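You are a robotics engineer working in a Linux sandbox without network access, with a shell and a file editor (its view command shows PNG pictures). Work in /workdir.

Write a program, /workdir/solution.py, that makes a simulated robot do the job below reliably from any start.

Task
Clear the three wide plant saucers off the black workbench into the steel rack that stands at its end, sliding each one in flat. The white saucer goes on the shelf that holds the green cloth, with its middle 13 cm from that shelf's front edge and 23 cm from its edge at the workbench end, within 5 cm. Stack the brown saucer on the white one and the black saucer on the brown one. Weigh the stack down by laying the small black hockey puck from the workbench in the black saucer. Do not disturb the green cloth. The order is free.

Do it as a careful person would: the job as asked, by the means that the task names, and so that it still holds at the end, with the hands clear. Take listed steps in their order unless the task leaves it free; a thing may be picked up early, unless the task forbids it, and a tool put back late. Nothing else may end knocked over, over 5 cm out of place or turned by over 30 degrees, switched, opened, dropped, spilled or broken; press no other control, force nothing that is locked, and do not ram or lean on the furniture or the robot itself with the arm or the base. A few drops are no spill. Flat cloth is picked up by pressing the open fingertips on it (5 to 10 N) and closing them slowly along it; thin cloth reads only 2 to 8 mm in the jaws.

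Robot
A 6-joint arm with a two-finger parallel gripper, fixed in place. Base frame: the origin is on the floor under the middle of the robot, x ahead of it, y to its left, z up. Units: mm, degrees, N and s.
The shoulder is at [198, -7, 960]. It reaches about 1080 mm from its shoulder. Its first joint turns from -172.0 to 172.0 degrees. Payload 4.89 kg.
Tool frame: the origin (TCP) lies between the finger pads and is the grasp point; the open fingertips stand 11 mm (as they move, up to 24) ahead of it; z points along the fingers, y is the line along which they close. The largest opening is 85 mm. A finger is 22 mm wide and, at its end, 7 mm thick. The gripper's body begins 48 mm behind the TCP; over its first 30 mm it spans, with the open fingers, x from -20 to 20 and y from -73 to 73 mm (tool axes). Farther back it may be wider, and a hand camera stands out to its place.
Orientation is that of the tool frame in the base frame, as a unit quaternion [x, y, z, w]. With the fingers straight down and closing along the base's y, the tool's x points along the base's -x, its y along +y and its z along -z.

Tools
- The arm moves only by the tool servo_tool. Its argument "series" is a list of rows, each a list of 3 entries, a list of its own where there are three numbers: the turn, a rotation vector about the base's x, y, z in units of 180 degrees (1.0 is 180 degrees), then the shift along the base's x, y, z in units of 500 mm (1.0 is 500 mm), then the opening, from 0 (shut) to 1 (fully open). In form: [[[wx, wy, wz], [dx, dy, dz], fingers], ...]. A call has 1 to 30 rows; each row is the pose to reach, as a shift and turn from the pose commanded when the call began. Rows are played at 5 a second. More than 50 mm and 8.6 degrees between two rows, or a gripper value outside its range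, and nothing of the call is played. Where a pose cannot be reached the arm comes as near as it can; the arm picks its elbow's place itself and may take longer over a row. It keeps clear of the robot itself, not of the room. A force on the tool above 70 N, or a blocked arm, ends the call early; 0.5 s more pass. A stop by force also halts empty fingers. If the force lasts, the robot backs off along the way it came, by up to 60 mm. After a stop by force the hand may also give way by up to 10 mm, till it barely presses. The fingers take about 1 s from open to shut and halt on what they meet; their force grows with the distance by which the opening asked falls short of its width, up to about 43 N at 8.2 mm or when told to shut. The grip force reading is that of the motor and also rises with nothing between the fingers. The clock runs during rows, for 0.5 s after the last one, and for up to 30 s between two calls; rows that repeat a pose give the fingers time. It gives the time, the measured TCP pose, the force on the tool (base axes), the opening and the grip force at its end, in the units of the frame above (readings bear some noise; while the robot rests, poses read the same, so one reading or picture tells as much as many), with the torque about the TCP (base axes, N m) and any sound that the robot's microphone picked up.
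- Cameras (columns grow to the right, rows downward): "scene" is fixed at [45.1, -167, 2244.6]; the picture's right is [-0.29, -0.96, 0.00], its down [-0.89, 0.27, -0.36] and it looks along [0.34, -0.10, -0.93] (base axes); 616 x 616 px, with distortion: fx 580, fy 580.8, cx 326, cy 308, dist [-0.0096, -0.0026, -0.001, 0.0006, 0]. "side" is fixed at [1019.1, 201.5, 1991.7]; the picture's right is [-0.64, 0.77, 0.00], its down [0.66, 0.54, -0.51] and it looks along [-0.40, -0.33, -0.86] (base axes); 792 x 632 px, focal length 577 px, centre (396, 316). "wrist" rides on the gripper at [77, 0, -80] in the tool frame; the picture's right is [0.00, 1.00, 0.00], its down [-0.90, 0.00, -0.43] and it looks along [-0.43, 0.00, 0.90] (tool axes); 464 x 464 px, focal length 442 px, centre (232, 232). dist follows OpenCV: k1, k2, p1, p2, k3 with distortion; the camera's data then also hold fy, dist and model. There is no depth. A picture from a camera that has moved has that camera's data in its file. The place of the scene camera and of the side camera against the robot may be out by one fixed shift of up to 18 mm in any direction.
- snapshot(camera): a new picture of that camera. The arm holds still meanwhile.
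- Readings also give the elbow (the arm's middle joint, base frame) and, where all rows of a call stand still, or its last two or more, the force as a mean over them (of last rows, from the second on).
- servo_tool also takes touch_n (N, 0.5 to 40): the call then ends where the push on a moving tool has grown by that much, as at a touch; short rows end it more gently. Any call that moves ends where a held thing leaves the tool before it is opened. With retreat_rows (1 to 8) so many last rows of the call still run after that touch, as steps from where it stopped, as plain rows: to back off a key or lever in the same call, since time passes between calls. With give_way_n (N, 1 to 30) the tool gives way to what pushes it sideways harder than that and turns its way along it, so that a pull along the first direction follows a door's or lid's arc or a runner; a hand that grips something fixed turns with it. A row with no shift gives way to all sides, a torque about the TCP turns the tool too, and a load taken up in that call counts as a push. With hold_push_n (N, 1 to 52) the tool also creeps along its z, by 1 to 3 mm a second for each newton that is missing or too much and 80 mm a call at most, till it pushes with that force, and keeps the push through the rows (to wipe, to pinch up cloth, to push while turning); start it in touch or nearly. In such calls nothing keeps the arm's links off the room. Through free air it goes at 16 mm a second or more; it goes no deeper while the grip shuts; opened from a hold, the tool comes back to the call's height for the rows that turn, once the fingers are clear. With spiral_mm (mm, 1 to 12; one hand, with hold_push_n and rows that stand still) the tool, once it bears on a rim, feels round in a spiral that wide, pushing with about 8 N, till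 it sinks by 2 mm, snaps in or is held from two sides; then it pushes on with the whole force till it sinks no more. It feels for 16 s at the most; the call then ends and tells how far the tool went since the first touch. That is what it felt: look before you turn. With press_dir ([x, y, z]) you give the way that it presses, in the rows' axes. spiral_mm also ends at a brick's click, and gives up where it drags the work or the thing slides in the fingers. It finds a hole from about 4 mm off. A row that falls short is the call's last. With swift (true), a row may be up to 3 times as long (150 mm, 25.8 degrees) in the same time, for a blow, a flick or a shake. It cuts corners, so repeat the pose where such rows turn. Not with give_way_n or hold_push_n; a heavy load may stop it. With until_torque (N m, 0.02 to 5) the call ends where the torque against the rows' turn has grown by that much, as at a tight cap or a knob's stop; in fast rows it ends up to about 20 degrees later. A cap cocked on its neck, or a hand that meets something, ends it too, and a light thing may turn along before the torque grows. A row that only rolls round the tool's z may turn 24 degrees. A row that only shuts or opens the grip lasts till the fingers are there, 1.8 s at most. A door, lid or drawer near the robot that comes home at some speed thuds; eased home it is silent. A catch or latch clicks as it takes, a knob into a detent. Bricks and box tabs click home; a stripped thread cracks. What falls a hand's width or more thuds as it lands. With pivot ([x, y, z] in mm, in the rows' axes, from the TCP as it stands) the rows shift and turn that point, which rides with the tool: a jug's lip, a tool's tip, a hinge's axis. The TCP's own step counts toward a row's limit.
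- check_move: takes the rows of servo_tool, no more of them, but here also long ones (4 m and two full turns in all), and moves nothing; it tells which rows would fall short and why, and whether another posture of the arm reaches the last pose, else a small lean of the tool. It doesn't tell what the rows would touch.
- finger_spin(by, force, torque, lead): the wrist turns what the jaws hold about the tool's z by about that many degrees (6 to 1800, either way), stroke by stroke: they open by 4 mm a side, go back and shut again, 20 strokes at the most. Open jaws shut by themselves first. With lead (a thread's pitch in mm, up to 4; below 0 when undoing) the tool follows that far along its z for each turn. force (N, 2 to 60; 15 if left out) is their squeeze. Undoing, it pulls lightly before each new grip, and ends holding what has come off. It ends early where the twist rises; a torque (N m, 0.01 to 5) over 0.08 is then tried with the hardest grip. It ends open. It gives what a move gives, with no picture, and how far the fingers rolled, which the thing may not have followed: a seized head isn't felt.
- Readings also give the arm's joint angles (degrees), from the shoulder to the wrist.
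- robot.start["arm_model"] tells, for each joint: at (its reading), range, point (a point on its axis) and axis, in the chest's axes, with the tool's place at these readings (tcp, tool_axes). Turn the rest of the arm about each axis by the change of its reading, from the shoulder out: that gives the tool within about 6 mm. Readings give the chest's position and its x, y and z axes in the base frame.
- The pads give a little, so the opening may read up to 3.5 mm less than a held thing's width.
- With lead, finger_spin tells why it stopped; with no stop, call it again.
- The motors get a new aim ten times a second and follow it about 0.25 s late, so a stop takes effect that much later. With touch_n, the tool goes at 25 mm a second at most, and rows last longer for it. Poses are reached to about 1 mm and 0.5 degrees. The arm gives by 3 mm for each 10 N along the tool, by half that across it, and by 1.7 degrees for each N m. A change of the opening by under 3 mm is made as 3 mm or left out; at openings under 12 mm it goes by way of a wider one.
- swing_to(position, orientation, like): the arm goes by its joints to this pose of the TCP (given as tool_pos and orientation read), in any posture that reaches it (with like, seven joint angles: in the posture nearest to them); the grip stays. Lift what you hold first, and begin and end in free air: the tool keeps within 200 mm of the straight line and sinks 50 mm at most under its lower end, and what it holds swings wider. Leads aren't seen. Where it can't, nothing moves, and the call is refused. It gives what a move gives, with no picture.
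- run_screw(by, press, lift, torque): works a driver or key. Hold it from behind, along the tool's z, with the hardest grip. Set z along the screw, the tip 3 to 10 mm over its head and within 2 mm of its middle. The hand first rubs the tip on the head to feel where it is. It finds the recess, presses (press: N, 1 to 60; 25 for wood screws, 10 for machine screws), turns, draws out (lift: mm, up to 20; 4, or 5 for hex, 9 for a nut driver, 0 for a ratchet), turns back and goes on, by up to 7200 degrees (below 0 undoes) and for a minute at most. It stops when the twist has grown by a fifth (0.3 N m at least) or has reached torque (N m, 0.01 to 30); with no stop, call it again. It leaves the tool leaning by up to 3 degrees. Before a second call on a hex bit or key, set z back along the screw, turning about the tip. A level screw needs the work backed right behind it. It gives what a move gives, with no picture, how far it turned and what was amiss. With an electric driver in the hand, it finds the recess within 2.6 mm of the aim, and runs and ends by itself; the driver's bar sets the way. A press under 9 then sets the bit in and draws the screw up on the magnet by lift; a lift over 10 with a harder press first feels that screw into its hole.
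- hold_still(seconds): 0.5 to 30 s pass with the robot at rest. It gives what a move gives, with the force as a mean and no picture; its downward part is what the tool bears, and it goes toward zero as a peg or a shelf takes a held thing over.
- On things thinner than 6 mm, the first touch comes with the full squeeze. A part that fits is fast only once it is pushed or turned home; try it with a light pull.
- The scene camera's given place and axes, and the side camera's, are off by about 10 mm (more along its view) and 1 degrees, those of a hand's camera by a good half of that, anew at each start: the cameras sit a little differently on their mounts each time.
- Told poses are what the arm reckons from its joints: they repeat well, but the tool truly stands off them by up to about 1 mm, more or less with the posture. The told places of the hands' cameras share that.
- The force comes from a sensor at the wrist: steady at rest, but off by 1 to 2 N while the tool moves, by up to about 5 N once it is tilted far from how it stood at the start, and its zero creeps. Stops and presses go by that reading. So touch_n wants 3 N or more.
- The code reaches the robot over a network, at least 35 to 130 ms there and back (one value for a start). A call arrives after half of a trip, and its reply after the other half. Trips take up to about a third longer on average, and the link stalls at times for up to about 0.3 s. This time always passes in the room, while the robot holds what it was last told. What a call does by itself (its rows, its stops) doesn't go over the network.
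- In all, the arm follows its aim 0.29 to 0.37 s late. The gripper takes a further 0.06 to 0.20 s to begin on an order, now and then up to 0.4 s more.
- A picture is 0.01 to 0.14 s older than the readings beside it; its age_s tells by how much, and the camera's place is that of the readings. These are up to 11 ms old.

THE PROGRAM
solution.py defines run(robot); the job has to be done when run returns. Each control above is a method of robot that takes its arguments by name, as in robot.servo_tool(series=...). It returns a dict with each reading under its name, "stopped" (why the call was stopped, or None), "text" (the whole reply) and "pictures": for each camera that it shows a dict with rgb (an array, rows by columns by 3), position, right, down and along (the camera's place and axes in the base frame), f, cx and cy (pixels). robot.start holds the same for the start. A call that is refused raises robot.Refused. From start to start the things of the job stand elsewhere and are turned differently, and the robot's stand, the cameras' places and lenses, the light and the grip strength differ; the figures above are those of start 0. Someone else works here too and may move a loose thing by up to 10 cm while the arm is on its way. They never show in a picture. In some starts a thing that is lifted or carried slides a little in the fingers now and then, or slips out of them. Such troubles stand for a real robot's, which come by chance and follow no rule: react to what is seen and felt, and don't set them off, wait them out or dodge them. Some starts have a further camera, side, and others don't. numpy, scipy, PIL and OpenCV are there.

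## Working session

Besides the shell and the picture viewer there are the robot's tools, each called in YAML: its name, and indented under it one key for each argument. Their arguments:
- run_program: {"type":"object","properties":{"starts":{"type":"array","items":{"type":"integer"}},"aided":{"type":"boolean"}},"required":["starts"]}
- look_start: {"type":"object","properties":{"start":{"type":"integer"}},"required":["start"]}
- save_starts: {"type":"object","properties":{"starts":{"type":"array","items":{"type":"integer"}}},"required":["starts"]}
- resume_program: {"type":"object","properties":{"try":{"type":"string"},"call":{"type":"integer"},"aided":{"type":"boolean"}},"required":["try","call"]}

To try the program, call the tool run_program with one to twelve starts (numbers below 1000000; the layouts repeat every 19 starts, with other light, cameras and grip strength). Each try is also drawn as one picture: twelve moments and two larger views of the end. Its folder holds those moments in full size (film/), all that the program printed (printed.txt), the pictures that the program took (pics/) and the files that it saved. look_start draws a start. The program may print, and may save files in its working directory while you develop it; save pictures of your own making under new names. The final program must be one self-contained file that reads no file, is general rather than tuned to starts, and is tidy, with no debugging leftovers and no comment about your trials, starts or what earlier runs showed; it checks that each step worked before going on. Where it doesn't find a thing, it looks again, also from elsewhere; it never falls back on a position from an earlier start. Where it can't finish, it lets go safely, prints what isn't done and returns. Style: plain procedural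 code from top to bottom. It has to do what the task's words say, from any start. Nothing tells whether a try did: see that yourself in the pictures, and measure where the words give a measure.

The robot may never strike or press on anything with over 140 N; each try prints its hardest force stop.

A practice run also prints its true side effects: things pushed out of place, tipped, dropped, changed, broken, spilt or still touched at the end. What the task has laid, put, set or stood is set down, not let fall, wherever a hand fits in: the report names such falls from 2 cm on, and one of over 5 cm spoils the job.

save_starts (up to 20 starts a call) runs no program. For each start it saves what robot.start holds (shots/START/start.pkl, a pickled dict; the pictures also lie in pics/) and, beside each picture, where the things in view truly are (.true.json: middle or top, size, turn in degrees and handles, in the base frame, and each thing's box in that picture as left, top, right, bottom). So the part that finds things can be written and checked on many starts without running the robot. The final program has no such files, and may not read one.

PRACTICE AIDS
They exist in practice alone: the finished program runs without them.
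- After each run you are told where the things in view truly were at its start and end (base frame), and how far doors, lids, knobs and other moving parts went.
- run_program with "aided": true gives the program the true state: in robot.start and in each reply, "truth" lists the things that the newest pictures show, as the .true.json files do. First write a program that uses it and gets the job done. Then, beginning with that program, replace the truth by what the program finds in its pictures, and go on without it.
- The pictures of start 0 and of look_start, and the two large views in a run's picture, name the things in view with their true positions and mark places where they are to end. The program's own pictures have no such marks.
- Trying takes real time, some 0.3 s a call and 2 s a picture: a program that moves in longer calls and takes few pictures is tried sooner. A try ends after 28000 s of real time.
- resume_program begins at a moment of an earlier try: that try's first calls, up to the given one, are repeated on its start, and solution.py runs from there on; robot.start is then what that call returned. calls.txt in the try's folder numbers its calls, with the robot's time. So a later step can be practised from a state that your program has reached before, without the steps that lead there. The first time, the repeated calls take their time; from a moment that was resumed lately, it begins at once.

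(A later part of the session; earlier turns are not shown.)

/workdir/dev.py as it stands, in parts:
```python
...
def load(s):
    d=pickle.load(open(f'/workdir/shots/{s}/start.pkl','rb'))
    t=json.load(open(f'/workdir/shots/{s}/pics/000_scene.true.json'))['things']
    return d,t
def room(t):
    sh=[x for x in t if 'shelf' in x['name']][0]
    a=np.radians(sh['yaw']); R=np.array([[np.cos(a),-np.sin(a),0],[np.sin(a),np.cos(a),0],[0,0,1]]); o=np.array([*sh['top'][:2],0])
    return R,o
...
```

View /workdir/a.png

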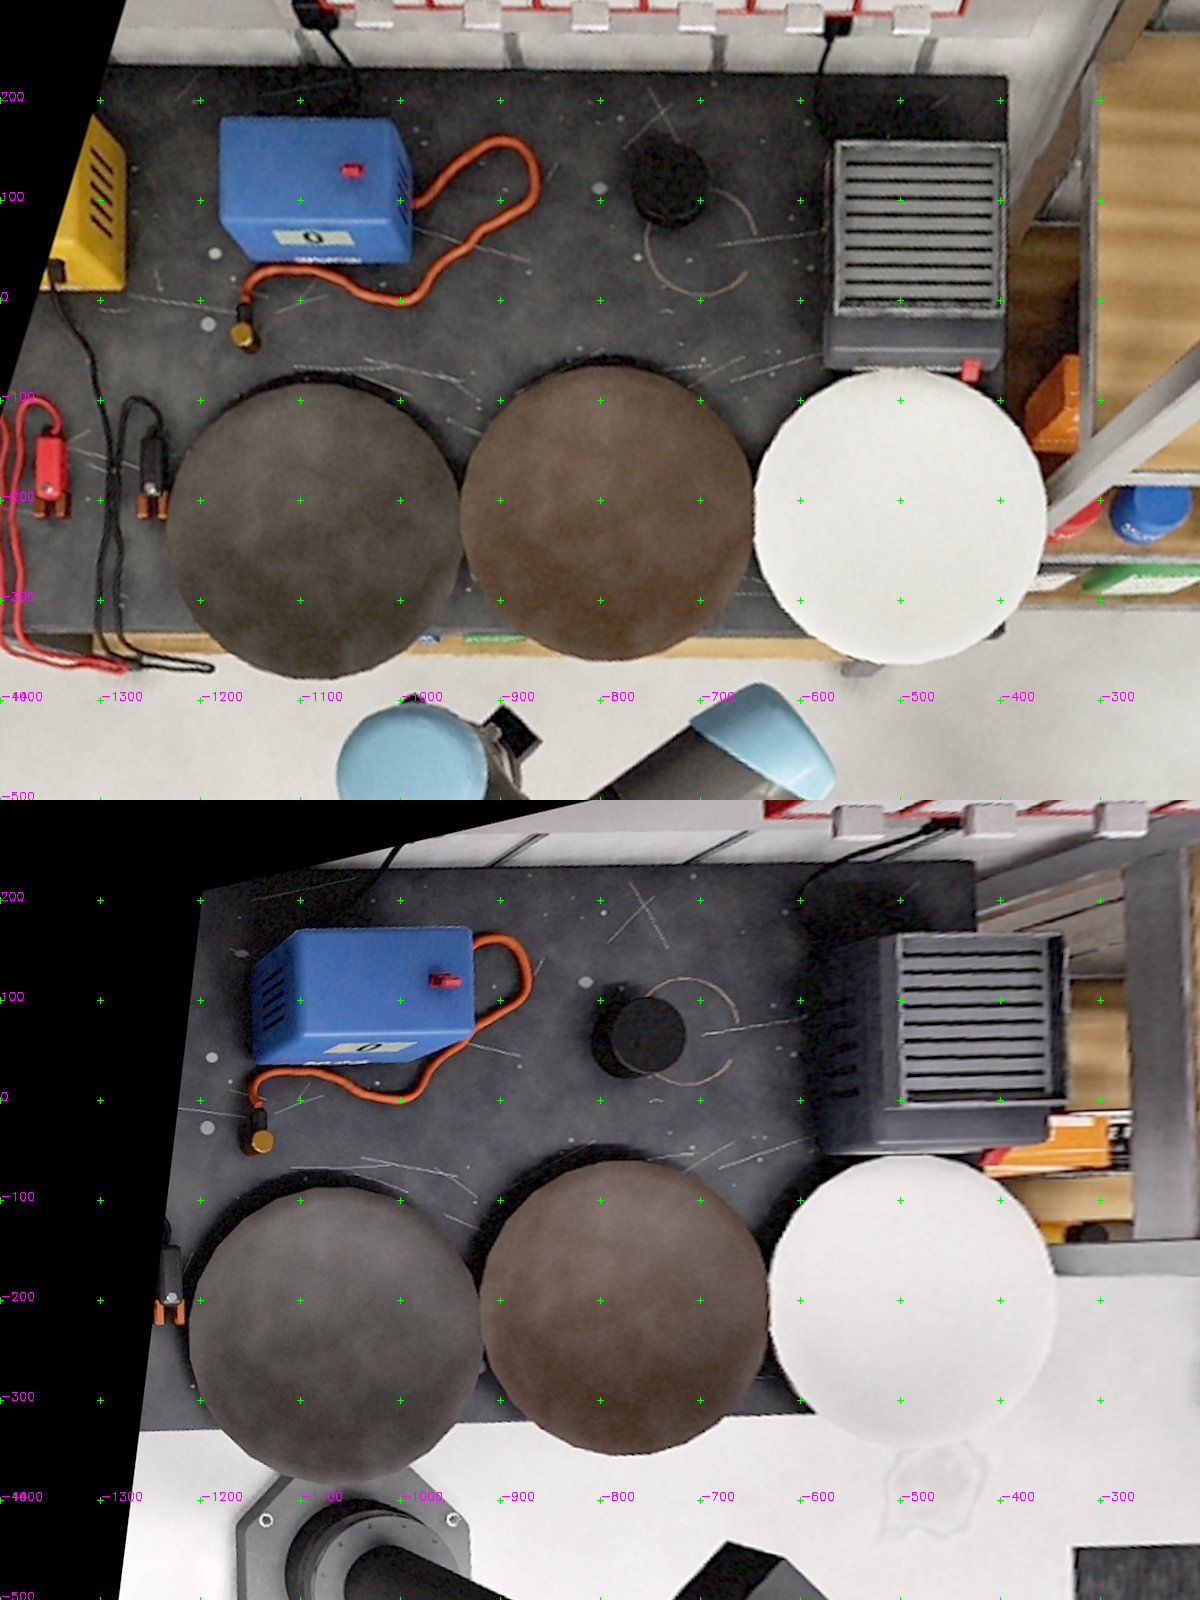

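View /workdir/b.png

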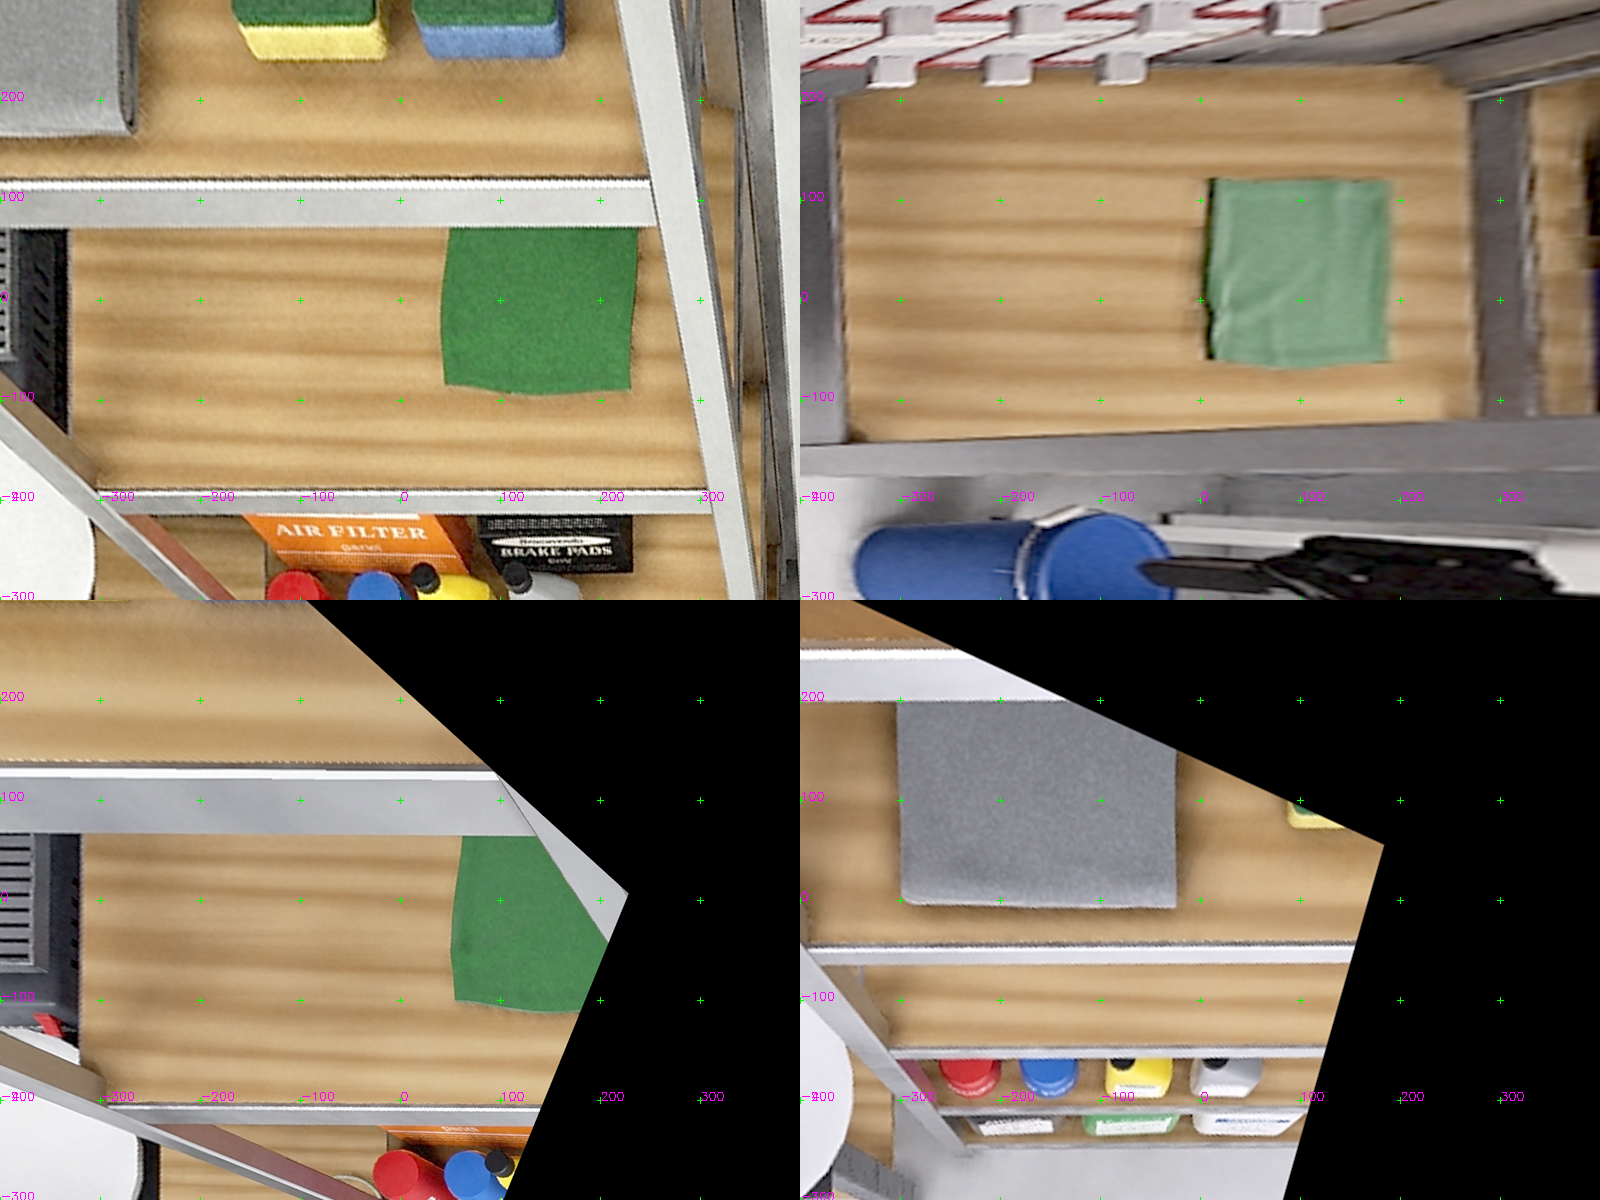

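```bash
cd /workdir; cat > kin.py <<'E'
import numpy as np
from scipy.spatial.transform import Rotation as Rot
UP=np.array([0.,0,1]); BASE=np.array([60.,0,960])
LO=np.array([-170,-95,2,-66,-170,-175.]); HI=np.array([170,112,164,273,170,175.])
def fk(q):
    a=np.radians(q)
    f=np.array([np.cos(a[0]),np.sin(a[0]),0]); l=np.cross(UP,f)
    way=lambda t:f*np.sin(t)+UP*np.cos(t)
    sh=BASE+138*l; e0=sh+425*way(a[1]); e1=e0-131*l; w1=e1+392*way(a[1]+a[2]); w2=w1+127*l
    d=way(a[1]+a[2]-a[3]+np.pi/2); w3=w2+100*d
    z=l*np.cos(a[4])+np.cross(l,d)*np.sin(a[4]); x=-d*np.cos(a[5])-np.cross(z,d)*np.sin(a[5])
    return w3+242*z,np.column_stack([x,np.cross(z,x),z]),[sh,e0,e1,w1,w2,w3]
def ik(p,R,side=-1):
    z=R[:,2]; w=p-242*z-BASE; r=np.hypot(w[0],w[1])
    if r<140: return None
    a1=np.arctan2(w[1],w[0])-np.arcsin(134/r)
    f=np.array([np.cos(a1),np.sin(a1),0]); l=np.cross(UP,f)
    a5=side*np.arccos(np.clip(z@l,-1,1))
    if abs(np.sin(a5))<1e-3: return None
    d=np.cross((z-l*np.cos(a5))/np.sin(a5),l)
    a6=np.arctan2(-R[:,0]@np.cross(z,d),-R[:,0]@d)
    x,h=(w-100*d)@f,(w-100*d)[2]
    c=(x*x+h*h-425**2-392**2)/(2*425*392)
    if abs(c)>1: return None
    a3=np.arccos(c); a2=np.arctan2(x,h)-np.arctan2(392*np.sin(a3),425+392*c)
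    a4=a2+a3+np.pi/2-np.arctan2(d@f,d[2])
    q=np.degrees([a1,a2,a3,a4,a5,a6]); q=(q-(LO+HI)/2+180)%360-180+(LO+HI)/2
    return q if np.all((q>LO)&(q<HI)) else None
def tool(head,tilt,roll):
    """head: azimuth of z, tilt down; roll 0: camera above/ahead-up; +90 camera on the right, -90 left"""
    h,t,r=np.radians([head,tilt,roll])
    z=np.array([np.cos(h)*np.cos(t),np.sin(h)*np.cos(t),-np.sin(t)])
    x0=np.array([np.cos(h)*np.sin(t),np.sin(h)*np.sin(t),np.cos(t)])
    x=x0*np.cos(r)+np.cross(z,x0)*np.sin(r)
    return np.column_stack([x,np.cross(z,x),z])
E
cat > t1.py <<'E'
from dev import *; from kin import *
np.set_printoptions(precision=0,suppress=True,linewidth=200)
for s in [0,1,2,3,7,8,11,16]:
    d,t=load(s);R,o=room(t); yaw=np.degrees(np.arctan2(R[1,0],R[0,0]))
    q=np.delete(d['joint angles'],2); p,T,_=fk(q); print(s,np.round(p-d['tool_pos'],1).tolist(),ik(p,T,1)-q, (BASE-o)@R)
    for nm,c in [('white',(-500,-230,898)),('brown',(-785,-230,898)),('black',(-1070,-250,898)),('goal',(-120,-80,1000))]:
        out=[]
        for phi in (-40,-20,0,20):
            T=tool(yaw+90+phi,15,90); a=np.radians(90+phi)
            p=R@(np.array(c)-125*np.array([np.cos(a),np.sin(a),0]))+o
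            q=ik(p,T); out.append(None if q is None else q.round().astype(int).tolist())
        print('   ',nm,out)
E
python3 t1.py
```

```text
0 [0.5, 0.0, -0.3] [ 0. -0. -0. -0.  0.  0.] [-503. -738.  960.]
    white [[-25, 16, 129, 26, -147, 114], [-50, -4, 151, 41, -105, 94], [-110, -13, 160, 25, -29, 61], [-121, 33, 143, -24, -16, -21]]
    brown [[7, 55, 75, -56, -165, -173], [4, 30, 107, 10, -155, 125], [-8, 13, 132, 36, -126, 101], [-37, 0, 146, 41, -78, 87]]
    black [None, [22, 75, 29, -65, -165, 168], [19, 44, 80, 3, -150, 118], [10, 29, 106, 27, -123, 100]]
    goal [[-86, 12, 112, 19, -89, 90], [-103, 13, 111, 15, -53, 79], [-113, 26, 94, -5, -26, 57], None]
1 [-0.2, 0.3, 0.0] [ 0. -0. -0. -0.  0.  0.] [-468. -788.  960.]
    white [[68, 23, 118, 21, -149, 116], [50, 6, 140, 40, -114, 97], [12, -5, 151, 39, -59, 81], [-12, 13, 140, 14, -20, 43]]
    brown [None, [93, 35, 98, 8, -153, 122], [82, 19, 123, 33, -125, 101], [59, 9, 137, 40, -84, 89]]
    black [None, None, [106, 49, 70, 0, -148, 115], [97, 34, 97, 23, -121, 99]]
    goal [[12, 17, 105, 17, -97, 92], [-4, 15, 107, 16, -62, 82], [-16, 25, 94, 1, -33, 65], [-20, 48, 64, -49, -16, 20]]
2 [0.3, -0.7, 0.2] [0. 0. 0. 0. 0. 0.] [-553. -788.  960.]
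    white [[-37, 15, 129, 32, -136, 106], [-63, 0, 147, 42, -92, 91], [-101, -1, 149, 33, -37, 69], [-112, 27, 130, -12, -15, 12]]
    brown [[-1, 48, 81, -30, -164, 159], [-6, 26, 113, 21, -146, 114], [-22, 11, 134, 39, -113, 96], [-52, 3, 144, 40, -64, 83]]
    black [None, [16, 63, 48, -39, -163, 149], [12, 39, 89, 12, -144, 112], [0, 26, 112, 31, -114, 97]]
    goal [[-86, 20, 100, 16, -89, 90], [-101, 22, 99, 12, -55, 79], [-110, 34, 81, -8, -29, 61], None]
3 [-0.3, -0.2, -0.4] [-0.  0.  0. -0.  0. -0.] [-510. -770.  960.]
    white [[17, 18, 126, 27, -144, 112], [-6, 0, 147, 41, -103, 94], [-51, -7, 154, 34, -42, 72], [-67, 23, 137, -8, -15, 12]]
    brown [None, [46, 30, 107, 14, -152, 120], [33, 14, 130, 36, -121, 99], [5, 4, 143, 41, -76, 86]]
    black [None, [64, 73, 31, -56, -164, 158], [61, 43, 81, 6, -147, 115], [51, 29, 106, 27, -120, 99]]
    goal [[-39, 16, 106, 17, -91, 90], [-55, 17, 106, 14, -57, 80], [-65, 28, 90, -4, -29, 61], [-68, 53, 58, -61, -15, 8]]
7 [-0.0, -0.1, -0.3] [0. 0. 0. 0. 0. 0.] [-602. -738.  960.]
    white [[-46, 6, 140, 38, -127, 102], [-89, -13, 157, 38, -67, 83], [-127, 11, 150, 8, -17, 28], [-126, 39, 132, -45, -19, -37]]
    brown [[-1, 41, 96, -23, -164, 158], [-7, 18, 125, 26, -145, 113], [-29, 1, 146, 41, -106, 94], [-73, -7, 154, 35, -44, 74]]
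    black [[17, 83, 25, 249, -161, -140], [18, 55, 66, -35, -163, 154], [13, 32, 101, 16, -145, 113], [0, 19, 123, 35, -115, 97]]
    goal [[-95, 18, 104, 16, -80, 87], [-109, 22, 98, 10, -47, 76], [-117, 37, 76, -17, -23, 52], [-118, 66, 37, 271, -15, -13]]
8 [-0.1, 0.5, -0.1] [0. 0. 0. 0. 0. 0.] [-602. -788.  960.]
    white [[-46, 12, 133, 36, -127, 102], [-77, -2, 148, 41, -78, 87], [-109, 4, 145, 28, -30, 62], [-116, 33, 124, -26, -15, -3]]
    brown [[-5, 41, 92, -14, -162, 146], [-12, 20, 121, 27, -141, 109], [-32, 6, 140, 41, -102, 93], [-66, 1, 146, 38, -51, 77]]
    black [None, [14, 54, 64, -25, -161, 143], [9, 33, 99, 18, -141, 109], [-5, 21, 119, 34, -109, 95]]
    goal [[-91, 23, 96, 14, -84, 89], [-104, 26, 92, 9, -52, 78], [-112, 40, 72, -13, -27, 58], None]
11 [0.2, 0.2, -0.0] [ 0. -0. -0.  0.  0. -0.] [-402. -637.  960.]
    white [[1, 31, 117, -16, -164, 164], [-8, 4, 145, 32, -144, 112], None, None]
    brown [[20, 65, 66, 265, -159, -133], [22, 46, 87, -35, -165, 168], [17, 23, 118, 21, -149, 116], [0, 6, 140, 40, -114, 97]]
    black [None, None, [31, 59, 53, -26, -160, 136], [26, 38, 90, 15, -138, 107]]
    goal [[-83, -6, 130, 20, -92, 90], [-111, -6, 132, 14, -46, 75], [-123, 13, 117, -12, -19, 40], None]
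16 [0.1, -0.4, -0.6] [-0.  0.  0. -0.  0. -0.] [-560. -770.  960.]
    white [[8, 13, 132, 33, -136, 106], [-22, -3, 150, 42, -88, 89], [-63, -2, 151, 29, -31, 63], [-71, 31, 131, -23, -15, -5]]
    brown [[45, 47, 84, -31, -164, 162], [40, 24, 116, 21, -147, 114], [24, 9, 137, 39, -113, 96], [-9, 0, 147, 40, -62, 82]]
    black [None, [62, 62, 52, -40, -163, 152], [58, 38, 92, 12, -145, 112], [46, 24, 114, 31, -116, 97]]
    goal [[-44, 19, 103, 16, -87, 89], [-58, 21, 100, 12, -53, 78], [-67, 34, 82, -9, -27, 58], None]
```

```bash
cd /workdir; cat > mv.py <<'E'
import sys; sys.path.insert(0,'/workdir')
from kin import *
np.set_printoptions(precision=1,suppress=True,linewidth=200)
S={}
def note(r):
    S['r']=r; S['p']=np.array(r['tool_pos'],float); S['R']=Rot.from_quat(r['orientation']).as_matrix(); S['q']=np.delete(r['joint angles'],2)
    return r
def swing(robot,q):
    p,R,_=fk(q)
    r=note(robot.swing_to(position=p.tolist(),orientation=Rot.from_matrix(R).as_quat().tolist(),like=np.insert(np.array(q,float),2,0).tolist()))
    print('swing',np.array(q),'->',S['q'],r['time_s'],r['stopped']); return r
def line(robot,p,R=None,grip=None,step=40,turn=7,hold=0,**kw):
    R=S['R'] if R is None else R
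    if grip is not None: S['g']=grip
    dp=np.array(p)-S['p']; w=Rot.from_matrix(R@S['R'].T).as_rotvec(degrees=True)
    n=int(max(1,np.ceil(np.linalg.norm(dp)/step),np.ceil(np.linalg.norm(w)/turn)))
    if n+hold>30: n=30-hold
    rows=[[(w*min(k,n)/n/180).tolist(),(dp*min(k,n)/n/500).tolist(),S['g']/85] for k in range(1,n+1+hold)]
    r=note(robot.servo_tool(series=rows,**kw))
    print('line err',S['p']-p,'F',r['contact_force'],'M',r['moment'],'w',r['width'],r['grip_force'],r['time_s'],r['stopped']); return r
def frame(robot):
    sh=[x for x in robot.start['truth'] if 'shelf' in x['name']][0]
    a=np.radians(sh['yaw']); R=np.array([[np.cos(a),-np.sin(a),0],[np.sin(a),np.cos(a),0],[0,0,1]]); o=np.array([*sh['top'][:2],0])
    return R,o,sh['yaw']
E
cat > solution.py <<'E'
import sys; sys.path.insert(0,'/workdir')
from mv import *
def run(robot):
    note(robot.start); S['g']=85
    F,o,yaw=frame(robot); W=lambda *p:F@np.array(p,float)+o
    a1=yaw+100
    swing(robot,[a1,-15,85,50,40,0])
    swing(robot,[a1,-15,85,10,-40,0])
    r=swing(robot,[a1,-15,105,-30,-90,0]); print(r['text'],r.keys())
    r=robot.snapshot(camera='wrist'); print(r['text'],r.keys())
    robot.snapshot(camera='side')
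    swing(robot,ik(W(-785,-330,1250),tool(yaw+100,55,0)))
    robot.snapshot(camera='wrist')
    swing(robot,ik(W(-900,-480,1050),tool(yaw+140,10,90)))
    r=line(robot,W(-900,-480,905),tool(yaw+150,0,90)); print(r['text'],r.keys(), r['pictures'].keys())
    robot.snapshot(camera='wrist'); robot.snapshot(camera='side')
    line(robot,W(-900,-480,885),tool(yaw+150,0,90),grip=20)
    robot.snapshot(camera='wrist'); robot.snapshot(camera='side');robot.snapshot(camera='scene')
    line(robot,W(-700,-440,905),tool(yaw+80,0,90),grip=85)
    robot.snapshot(camera='wrist')
    line(robot,W(-700,-440,885),tool(yaw+80,0,90))
    robot.snapshot(camera='wrist')
    line(robot,W(-700,-440,1200),tool(yaw+80,0,90))
    swing(robot,ik(W(-250,-380,1230),tool(yaw+60,25,0)))
    robot.snapshot(camera='wrist'); robot.snapshot(camera='side')
    line(robot,W(-150,-300,1150),tool(yaw+70,20,0))
    robot.snapshot(camera='wrist'); robot.snapshot(camera='side')
E
python3 -c "
from dev import *; from kin import *
d,t=load(3);F,o=room(t);yaw=-90;W=lambda *p:F@np.array(p,float)+o
for p,T in [(W(-785,-330,1250),tool(yaw+100,55,0)),(W(-900,-480,1050),tool(yaw+140,10,90)),(W(-900,-480,905),tool(yaw+150,0,90)),(W(-700,-440,905),tool(yaw+80,0,90)),(W(-700,-440,1200),tool(yaw+80,0,90)),(W(-250,-380,1230),tool(yaw+60,25,0)),(W(-150,-300,1150),tool(yaw+70,20,0))]: print(ik(p,T))
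"
```

```text
None
[ 23.96029814 -16.56046875 133.43838984  15.7748363  -64.38482811
  85.15047524]
[ 14.04903778  11.31179564 150.18875885  71.50055449 -44.04903778
  90.        ]
[  35.95218194   11.54308737  149.80151916   71.34460653 -135.95218194
   90.        ]
[  35.95218194  -24.89610512  121.56239608    6.66629096 -135.95218194
   90.        ]
[-69.29931886 -17.18755395  99.57869969 -38.68131565 -54.96829166
 -19.08053616]
[-68.33310407   2.45673136  96.95842473 -19.2850755  -45.41461173
 -21.02285757]
```

```bash
cd /workdir; sed -i 's/W(-785,-330,1250),tool(yaw+100,55,0)/W(-785,-350,1200),tool(yaw+110,40,0)/' solution.py; python3 -c "
from dev import *; from kin import *
d,t=load(3);F,o=room(t);yaw=-90;W=lambda *p:F@np.array(p,float)+o
print(ik(W(-785,-350,1200),tool(yaw+110,40,0)))"
```

```text
[ 16.32003323  -3.95699098  86.90779933 -47.10743322 -87.18178341
  -2.36734695]
```

run_program:
  starts: [3]
  aided: true

```text
start 3: the program ran to its end; ended at 25 s after 26 calls; force stops 0; side effects: none; picture: runs/003_start3/film.png
truly, at the start (base frame, mm): plant saucer middle [600.0, -10.0, 891.0], turned 90.0 degrees; car care rack third shelf top [830.0, -510.0, 980.0], turned -90.0 degrees; plant saucer middle [600.0, 275.0, 891.0], turned 90.0 degrees; plant saucer middle [580.0, 560.0, 891.0], turned 90.0 degrees; hockey puck middle [907.0, 178.0, 893.0], turned -14.0 degrees; glass cloth middle [818.0, -647.0, 983.0], its own corners [[911.0, -745.0, 983.0], [916.0, -560.0, 984.0], [730.0, -553.0, 983.0], [725.0, -738.0, 983.0]], 100% lying open; glove dryer switch middle [739.0, -75.0, 916.0], turned to -0.0 degrees (shut 0.0, open 50.0); glove dryer middle [847.0, -20.0, 917.0], turned -90.0 degrees
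truly, at the end (base frame, mm): plant saucer middle [600.0, -10.0, 891.0], turned 90.0 degrees; car care rack third shelf top [830.0, -510.0, 980.0], turned -90.0 degrees; plant saucer middle [600.0, 275.0, 891.0], turned 90.0 degrees; plant saucer middle [580.0, 560.0, 891.0], turned 90.0 degrees; hockey puck middle [907.0, 178.0, 893.0], turned -14.0 degrees; glass cloth middle [818.0, -647.0, 983.0], its own corners [[911.0, -745.0, 983.0], [916.0, -560.0, 984.0], [730.0, -553.0, 983.0], [725.0, -738.0, 983.0]], 100% lying open; car towel middle [819.0, -368.0, 1371.0], its own corners [[986.0, -466.0, 1363.0], [988.0, -460.0, 1369.0], [989.0, -451.0, 1376.0], [971.0, -464.0, 1380.0]], 26% lying open; glove dryer switch middle [739.0, -75.0, 916.0], turned to -0.0 degrees (shut 0.0, open 50.0)
truly, parts that move: glove dryer switch turns from 0 (shut) to 50 (open) degrees: -0 at the start, -0 to -0 on the way, -0 at the end
swing [ 10. -15.  85.  50.  40.   0.] -> [ 10.1 -15.2  85.   50.6  40.3   0.7] 1.9 None
swing [ 10. -15.  85.  10. -40.   0.] -> [  9.9 -14.9  84.9  10.1 -39.8   0.1] 4.4 None
swing [ 10. -15. 105. -30. -90.   0.] -> [  9.8 -15.1 105.1 -29.9 -89.8  -0.1] 6.3 None
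time_s: 6.3
tool_pos: [471.7, 208.4, 1163.0]
orientation: [0.862, 0.076, 0.499, -0.044]
contact_force: [2.1, 0.3, -2.8]
moment: [0.0, -0.25, -0.02]
width: 85.2
grip_force: 0.0
joint angles: [9.8, -15.1, 0.0, 105.1, -29.9, -89.8, -0.1]
elbow: [-50.1, -12.0, 1370.0]
chest position: [0.1, 0.1, 960.1]
chest axes: [[1.0, 0.0, 0.0], [0.0, 1.0, 0.0], [0.0, 0.0, 1.0]] dict_keys(['stopped', 'text', 'time_s', 'tool_pos', 'orientation', 'contact_force', 'moment', 'width', 'grip_force', 'joint angles', 'elbow', 'chest position', 'chest axes', 'truth', 'pictures'])
taken dict_keys(['stopped', 'text', 'taken', 'truth', 'pictures'])
swing [ 16.3  -4.   86.9 -47.1 -87.2  -2.4] -> [ 16.5  -3.9  86.9 -47.1 -87.5  -2.2] 7.8 None
swing [ 24.  -16.6 133.4  15.8 -64.4  85.2] -> [ 23.9 -16.6 133.5  15.9 -64.3  85.2] 10.5 None
line err [ 0.  -0.3 -0.3] F [3.3, -0.7, -6.2] M [0.66, -0.64, 0.49] w 85.2 0.1 12.0 None
time_s: 12.0
tool_pos: [350.0, 389.7, 904.7]
orientation: [0.684, -0.182, 0.183, -0.682]
contact_force: [3.3, -0.7, -6.2]
moment: [0.66, -0.64, 0.49]
width: 85.2
grip_force: 0.1
joint angles: [14.0, 11.2, 0.0, 150.1, 71.1, -43.9, 89.7]
elbow: [139.2, 26.9, 1377.0]
joints allow a turn about the tool's z of: [80.0, -260.0]
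chest position: [0.1, 0.1, 960.1]
chest axes: [[1.0, 0.0, 0.0], [0.0, 1.0, 0.0], [0.0, 0.0, 1.0]] dict_keys(['stopped', 'text', 'time_s', 'tool_pos', 'orientation', 'contact_force', 'moment', 'width', 'grip_force', 'joint angles', 'elbow', "joints allow a turn about the tool's z of", 'chest position', 'chest axes', 'truth', 'pictures']) dict_keys([])
line err [-0.3 -0.1 -0.4] F [3.3, -0.2, -5.6] M [0.59, -0.62, 0.45] w 20.4 0.0 13.8 None
line err [0.1 1.  0.8] F [2.6, 0.1, -3.3] M [-0.12, -0.58, -0.2] w 85.2 0.1 16.9 None
line err [ 0.  -0.8  0.1] F [3.1, -0.2, -3.5] M [-0.13, -0.63, -0.14] w 85.2 0.1 17.9 None
line err [  0.2   0.3 -92.5] F [2.9, -1.6, -3.9] M [-0.15, -0.69, 0.01] w 85.2 0.0 20.0 None
swing [-69.3 -17.2  99.6 -38.7 -55.  -19.1] -> [-69.3 -17.   99.4 -38.9 -54.9 -19.4] 23.0 None
line err [-0.1  0.6 -0.1] F [1.4, 0.0, -1.8] M [-0.09, -0.21, -0.17] w 85.2 0.1 24.7 None
```

```bash
cd /workdir; ls runs/003_start3 runs/003_start3/pics | head -80; cat runs/003_start3/calls.txt | cut -c1-200; cat > mont.py <<'E'
import sys,glob
from PIL import Image,ImageDraw
import numpy as np
def mont(fs,out='a.png',cols=4,size=464,gamma=0.75):
    rows=(len(fs)+cols-1)//cols
    W=Image.new('RGB',(cols*size,rows*size))
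    for i,f in enumerate(fs):
        im=Image.open(f).convert('RGB'); k=size/max(im.size); im=im.resize((int(im.size[0]*k),int(im.size[1]*k)),Image.LANCZOS)
        im=Image.fromarray((255*(np.array(im)/255.)**gamma).astype(np.uint8))
        ImageDraw.Draw(im).text((3,3),'/'.join(f.split('/')[-3::2]),fill=(255,0,255)); W.paste(im,((i%cols)*size,(i//cols)*size))
    W.save(out)
if __name__=='__main__':
    mont(sys.argv[3:],cols=int(sys.argv[1]),size=int(sys.argv[2]))
E
python3 mont.py 4 464 $(ls runs/003_start3/pics/*wrist.png | tail -8)
```

```text
runs/003_start3:
calls.txt
film
film.png
pics
printed.txt
solution.py

runs/003_start3/pics:
000_scene.json
000_scene.png
000_side.json
000_side.png
000_wrist.json
000_wrist.png
005_wrist.json
005_wrist.png
006_side.json
006_side.png
008_wrist.json
008_wrist.png
012_wrist.json
012_wrist.png
013_side.json
013_side.png
015_wrist.json
015_wrist.png
016_side.json
016_side.png
017_scene.json
017_scene.png
019_wrist.json
019_wrist.png
021_wrist.json
021_wrist.png
025_wrist.json
025_wrist.png
026_side.json
026_side.png
028_wrist.json
028_wrist.png
029_side.json
029_side.png
1 1.9 s swing_to
2 4.4 s swing_to
3 6.3 s swing_to
4 6.4 s snapshot
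5 6.5 s snapshot
6 7.8 s swing_to
7 7.8 s snapshot
8 10.5 s swing_to
9 12.0 s servo_tool
10 12.1 s snapshot
11 12.1 s snapshot
12 13.8 s servo_tool
13 13.8 s snapshot
14 13.9 s snapshot
15 14.0 s snapshot
16 16.9 s servo_tool
17 17.0 s snapshot
18 17.9 s servo_tool
19 18.0 s snapshot
20 20.0 s servo_tool
21 23.0 s swing_to
22 23.1 s snapshot
23 23.1 s snapshot
24 24.7 s servo_tool
25 24.8 s snapshot
26 24.9 s snapshot
```

View /workdir/a.png

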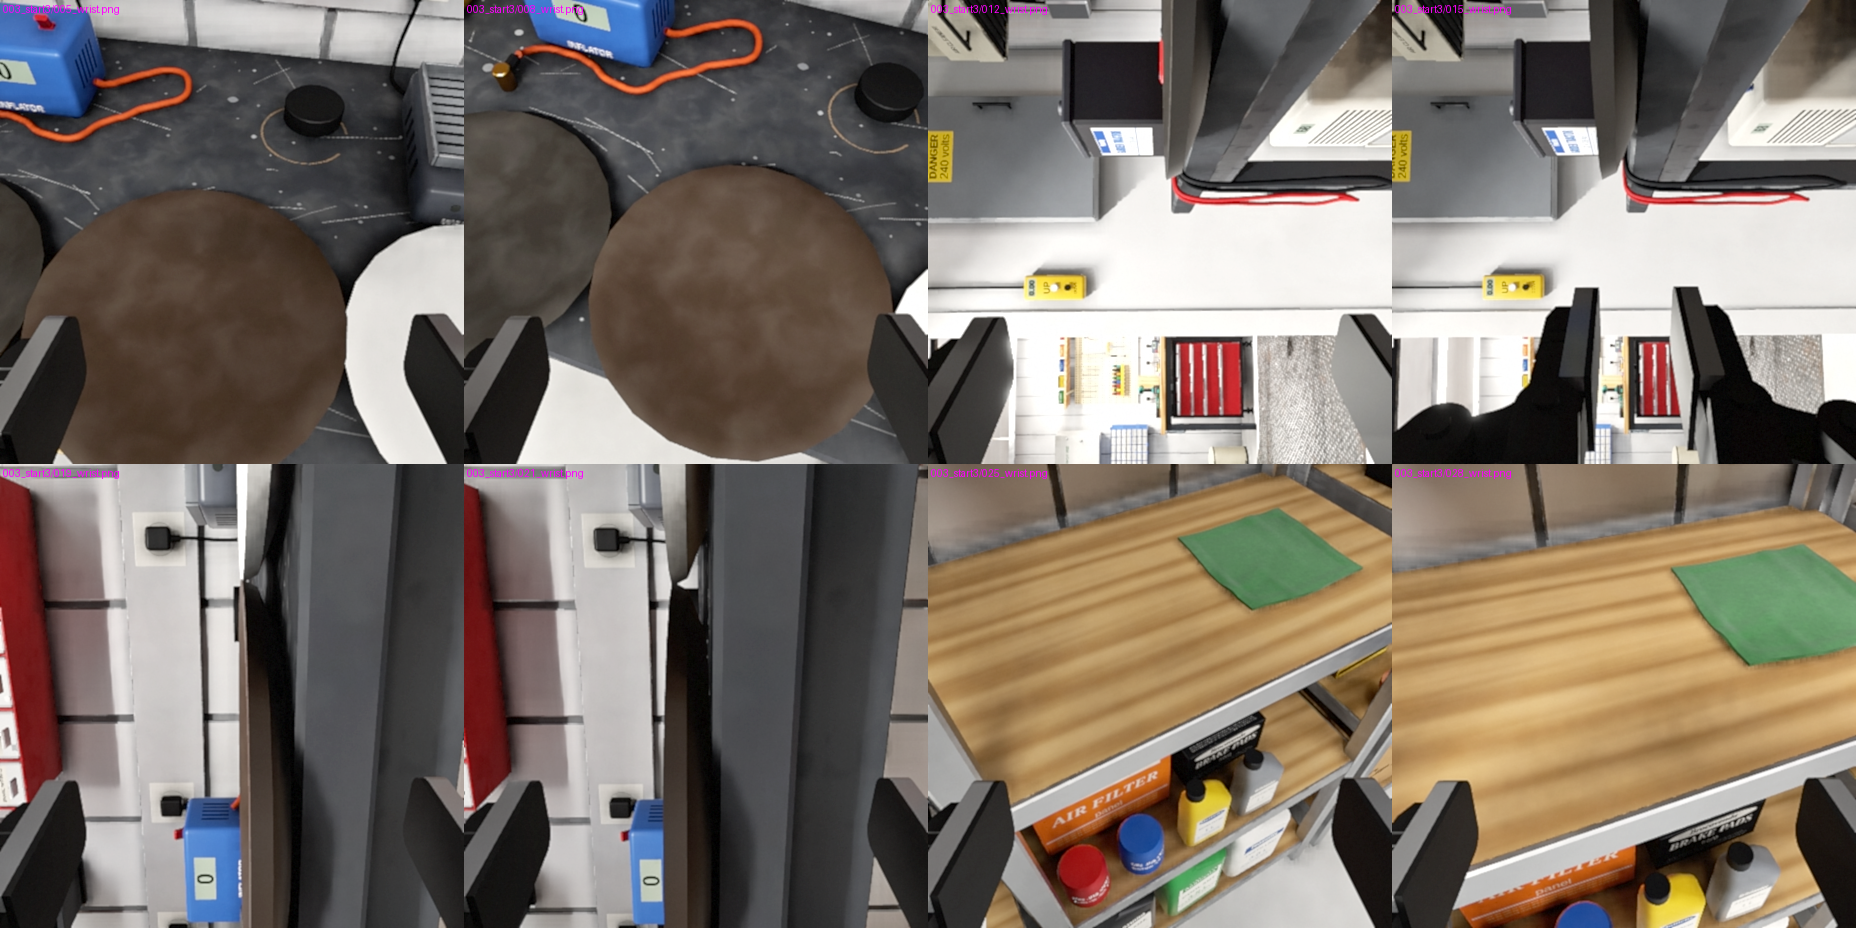

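View /workdir/runs/003_start3/film.png

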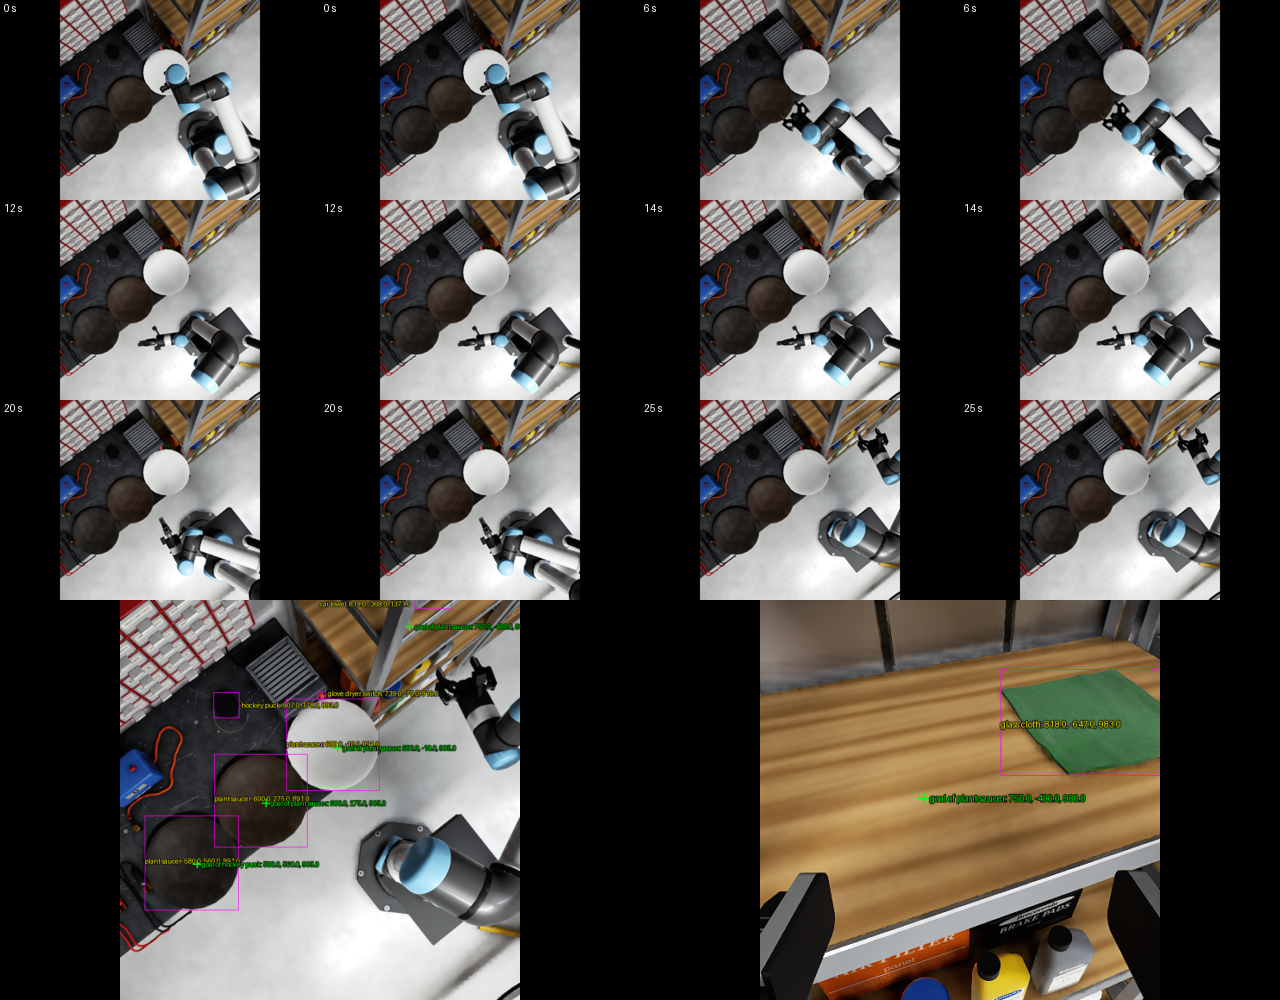

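```bash
cd /workdir; python3 -c "
from PIL import Image
import numpy as np
ims=[]
for f,b in [('012',(210,0,330,230)),('015',(180,0,300,230)),('019',(210,0,330,230)),('021',(180,0,300,230))]:
    im=Image.open(f'runs/003_start3/pics/{f}_wrist.png').convert('RGB').crop(b).rotate(-90,expand=True).resize((920,480),Image.BICUBIC)
    ims.append((255*(np.array(im)/255.)**0.5).astype(np.uint8))
Image.fromarray(np.vstack([np.hstack(ims[:2]),np.hstack(ims[2:])])).save('a.png')
"; python3 mont.py 2 792 runs/003_start3/pics/016_side.png runs/003_start3/pics/026_side.png; cp a.png b.png; python3 -c "
from PIL import Image
import numpy as np
ims=[]
for f,b in [('012',(210,0,330,230)),('015',(180,0,300,230)),('019',(210,0,330,230)),('021',(180,0,300,230))]:
    im=Image.open(f'runs/003_start3/pics/{f}_wrist.png').convert('RGB').crop(b).rotate(-90,expand=True).resize((920,480),Image.BICUBIC)
    ims.append((255*(np.array(im)/255.)**0.5).astype(np.uint8))
Image.fromarray(np.vstack([np.hstack(ims[:2]),np.hstack(ims[2:])])).save('a.png')
"
```

```text
(no output)
```

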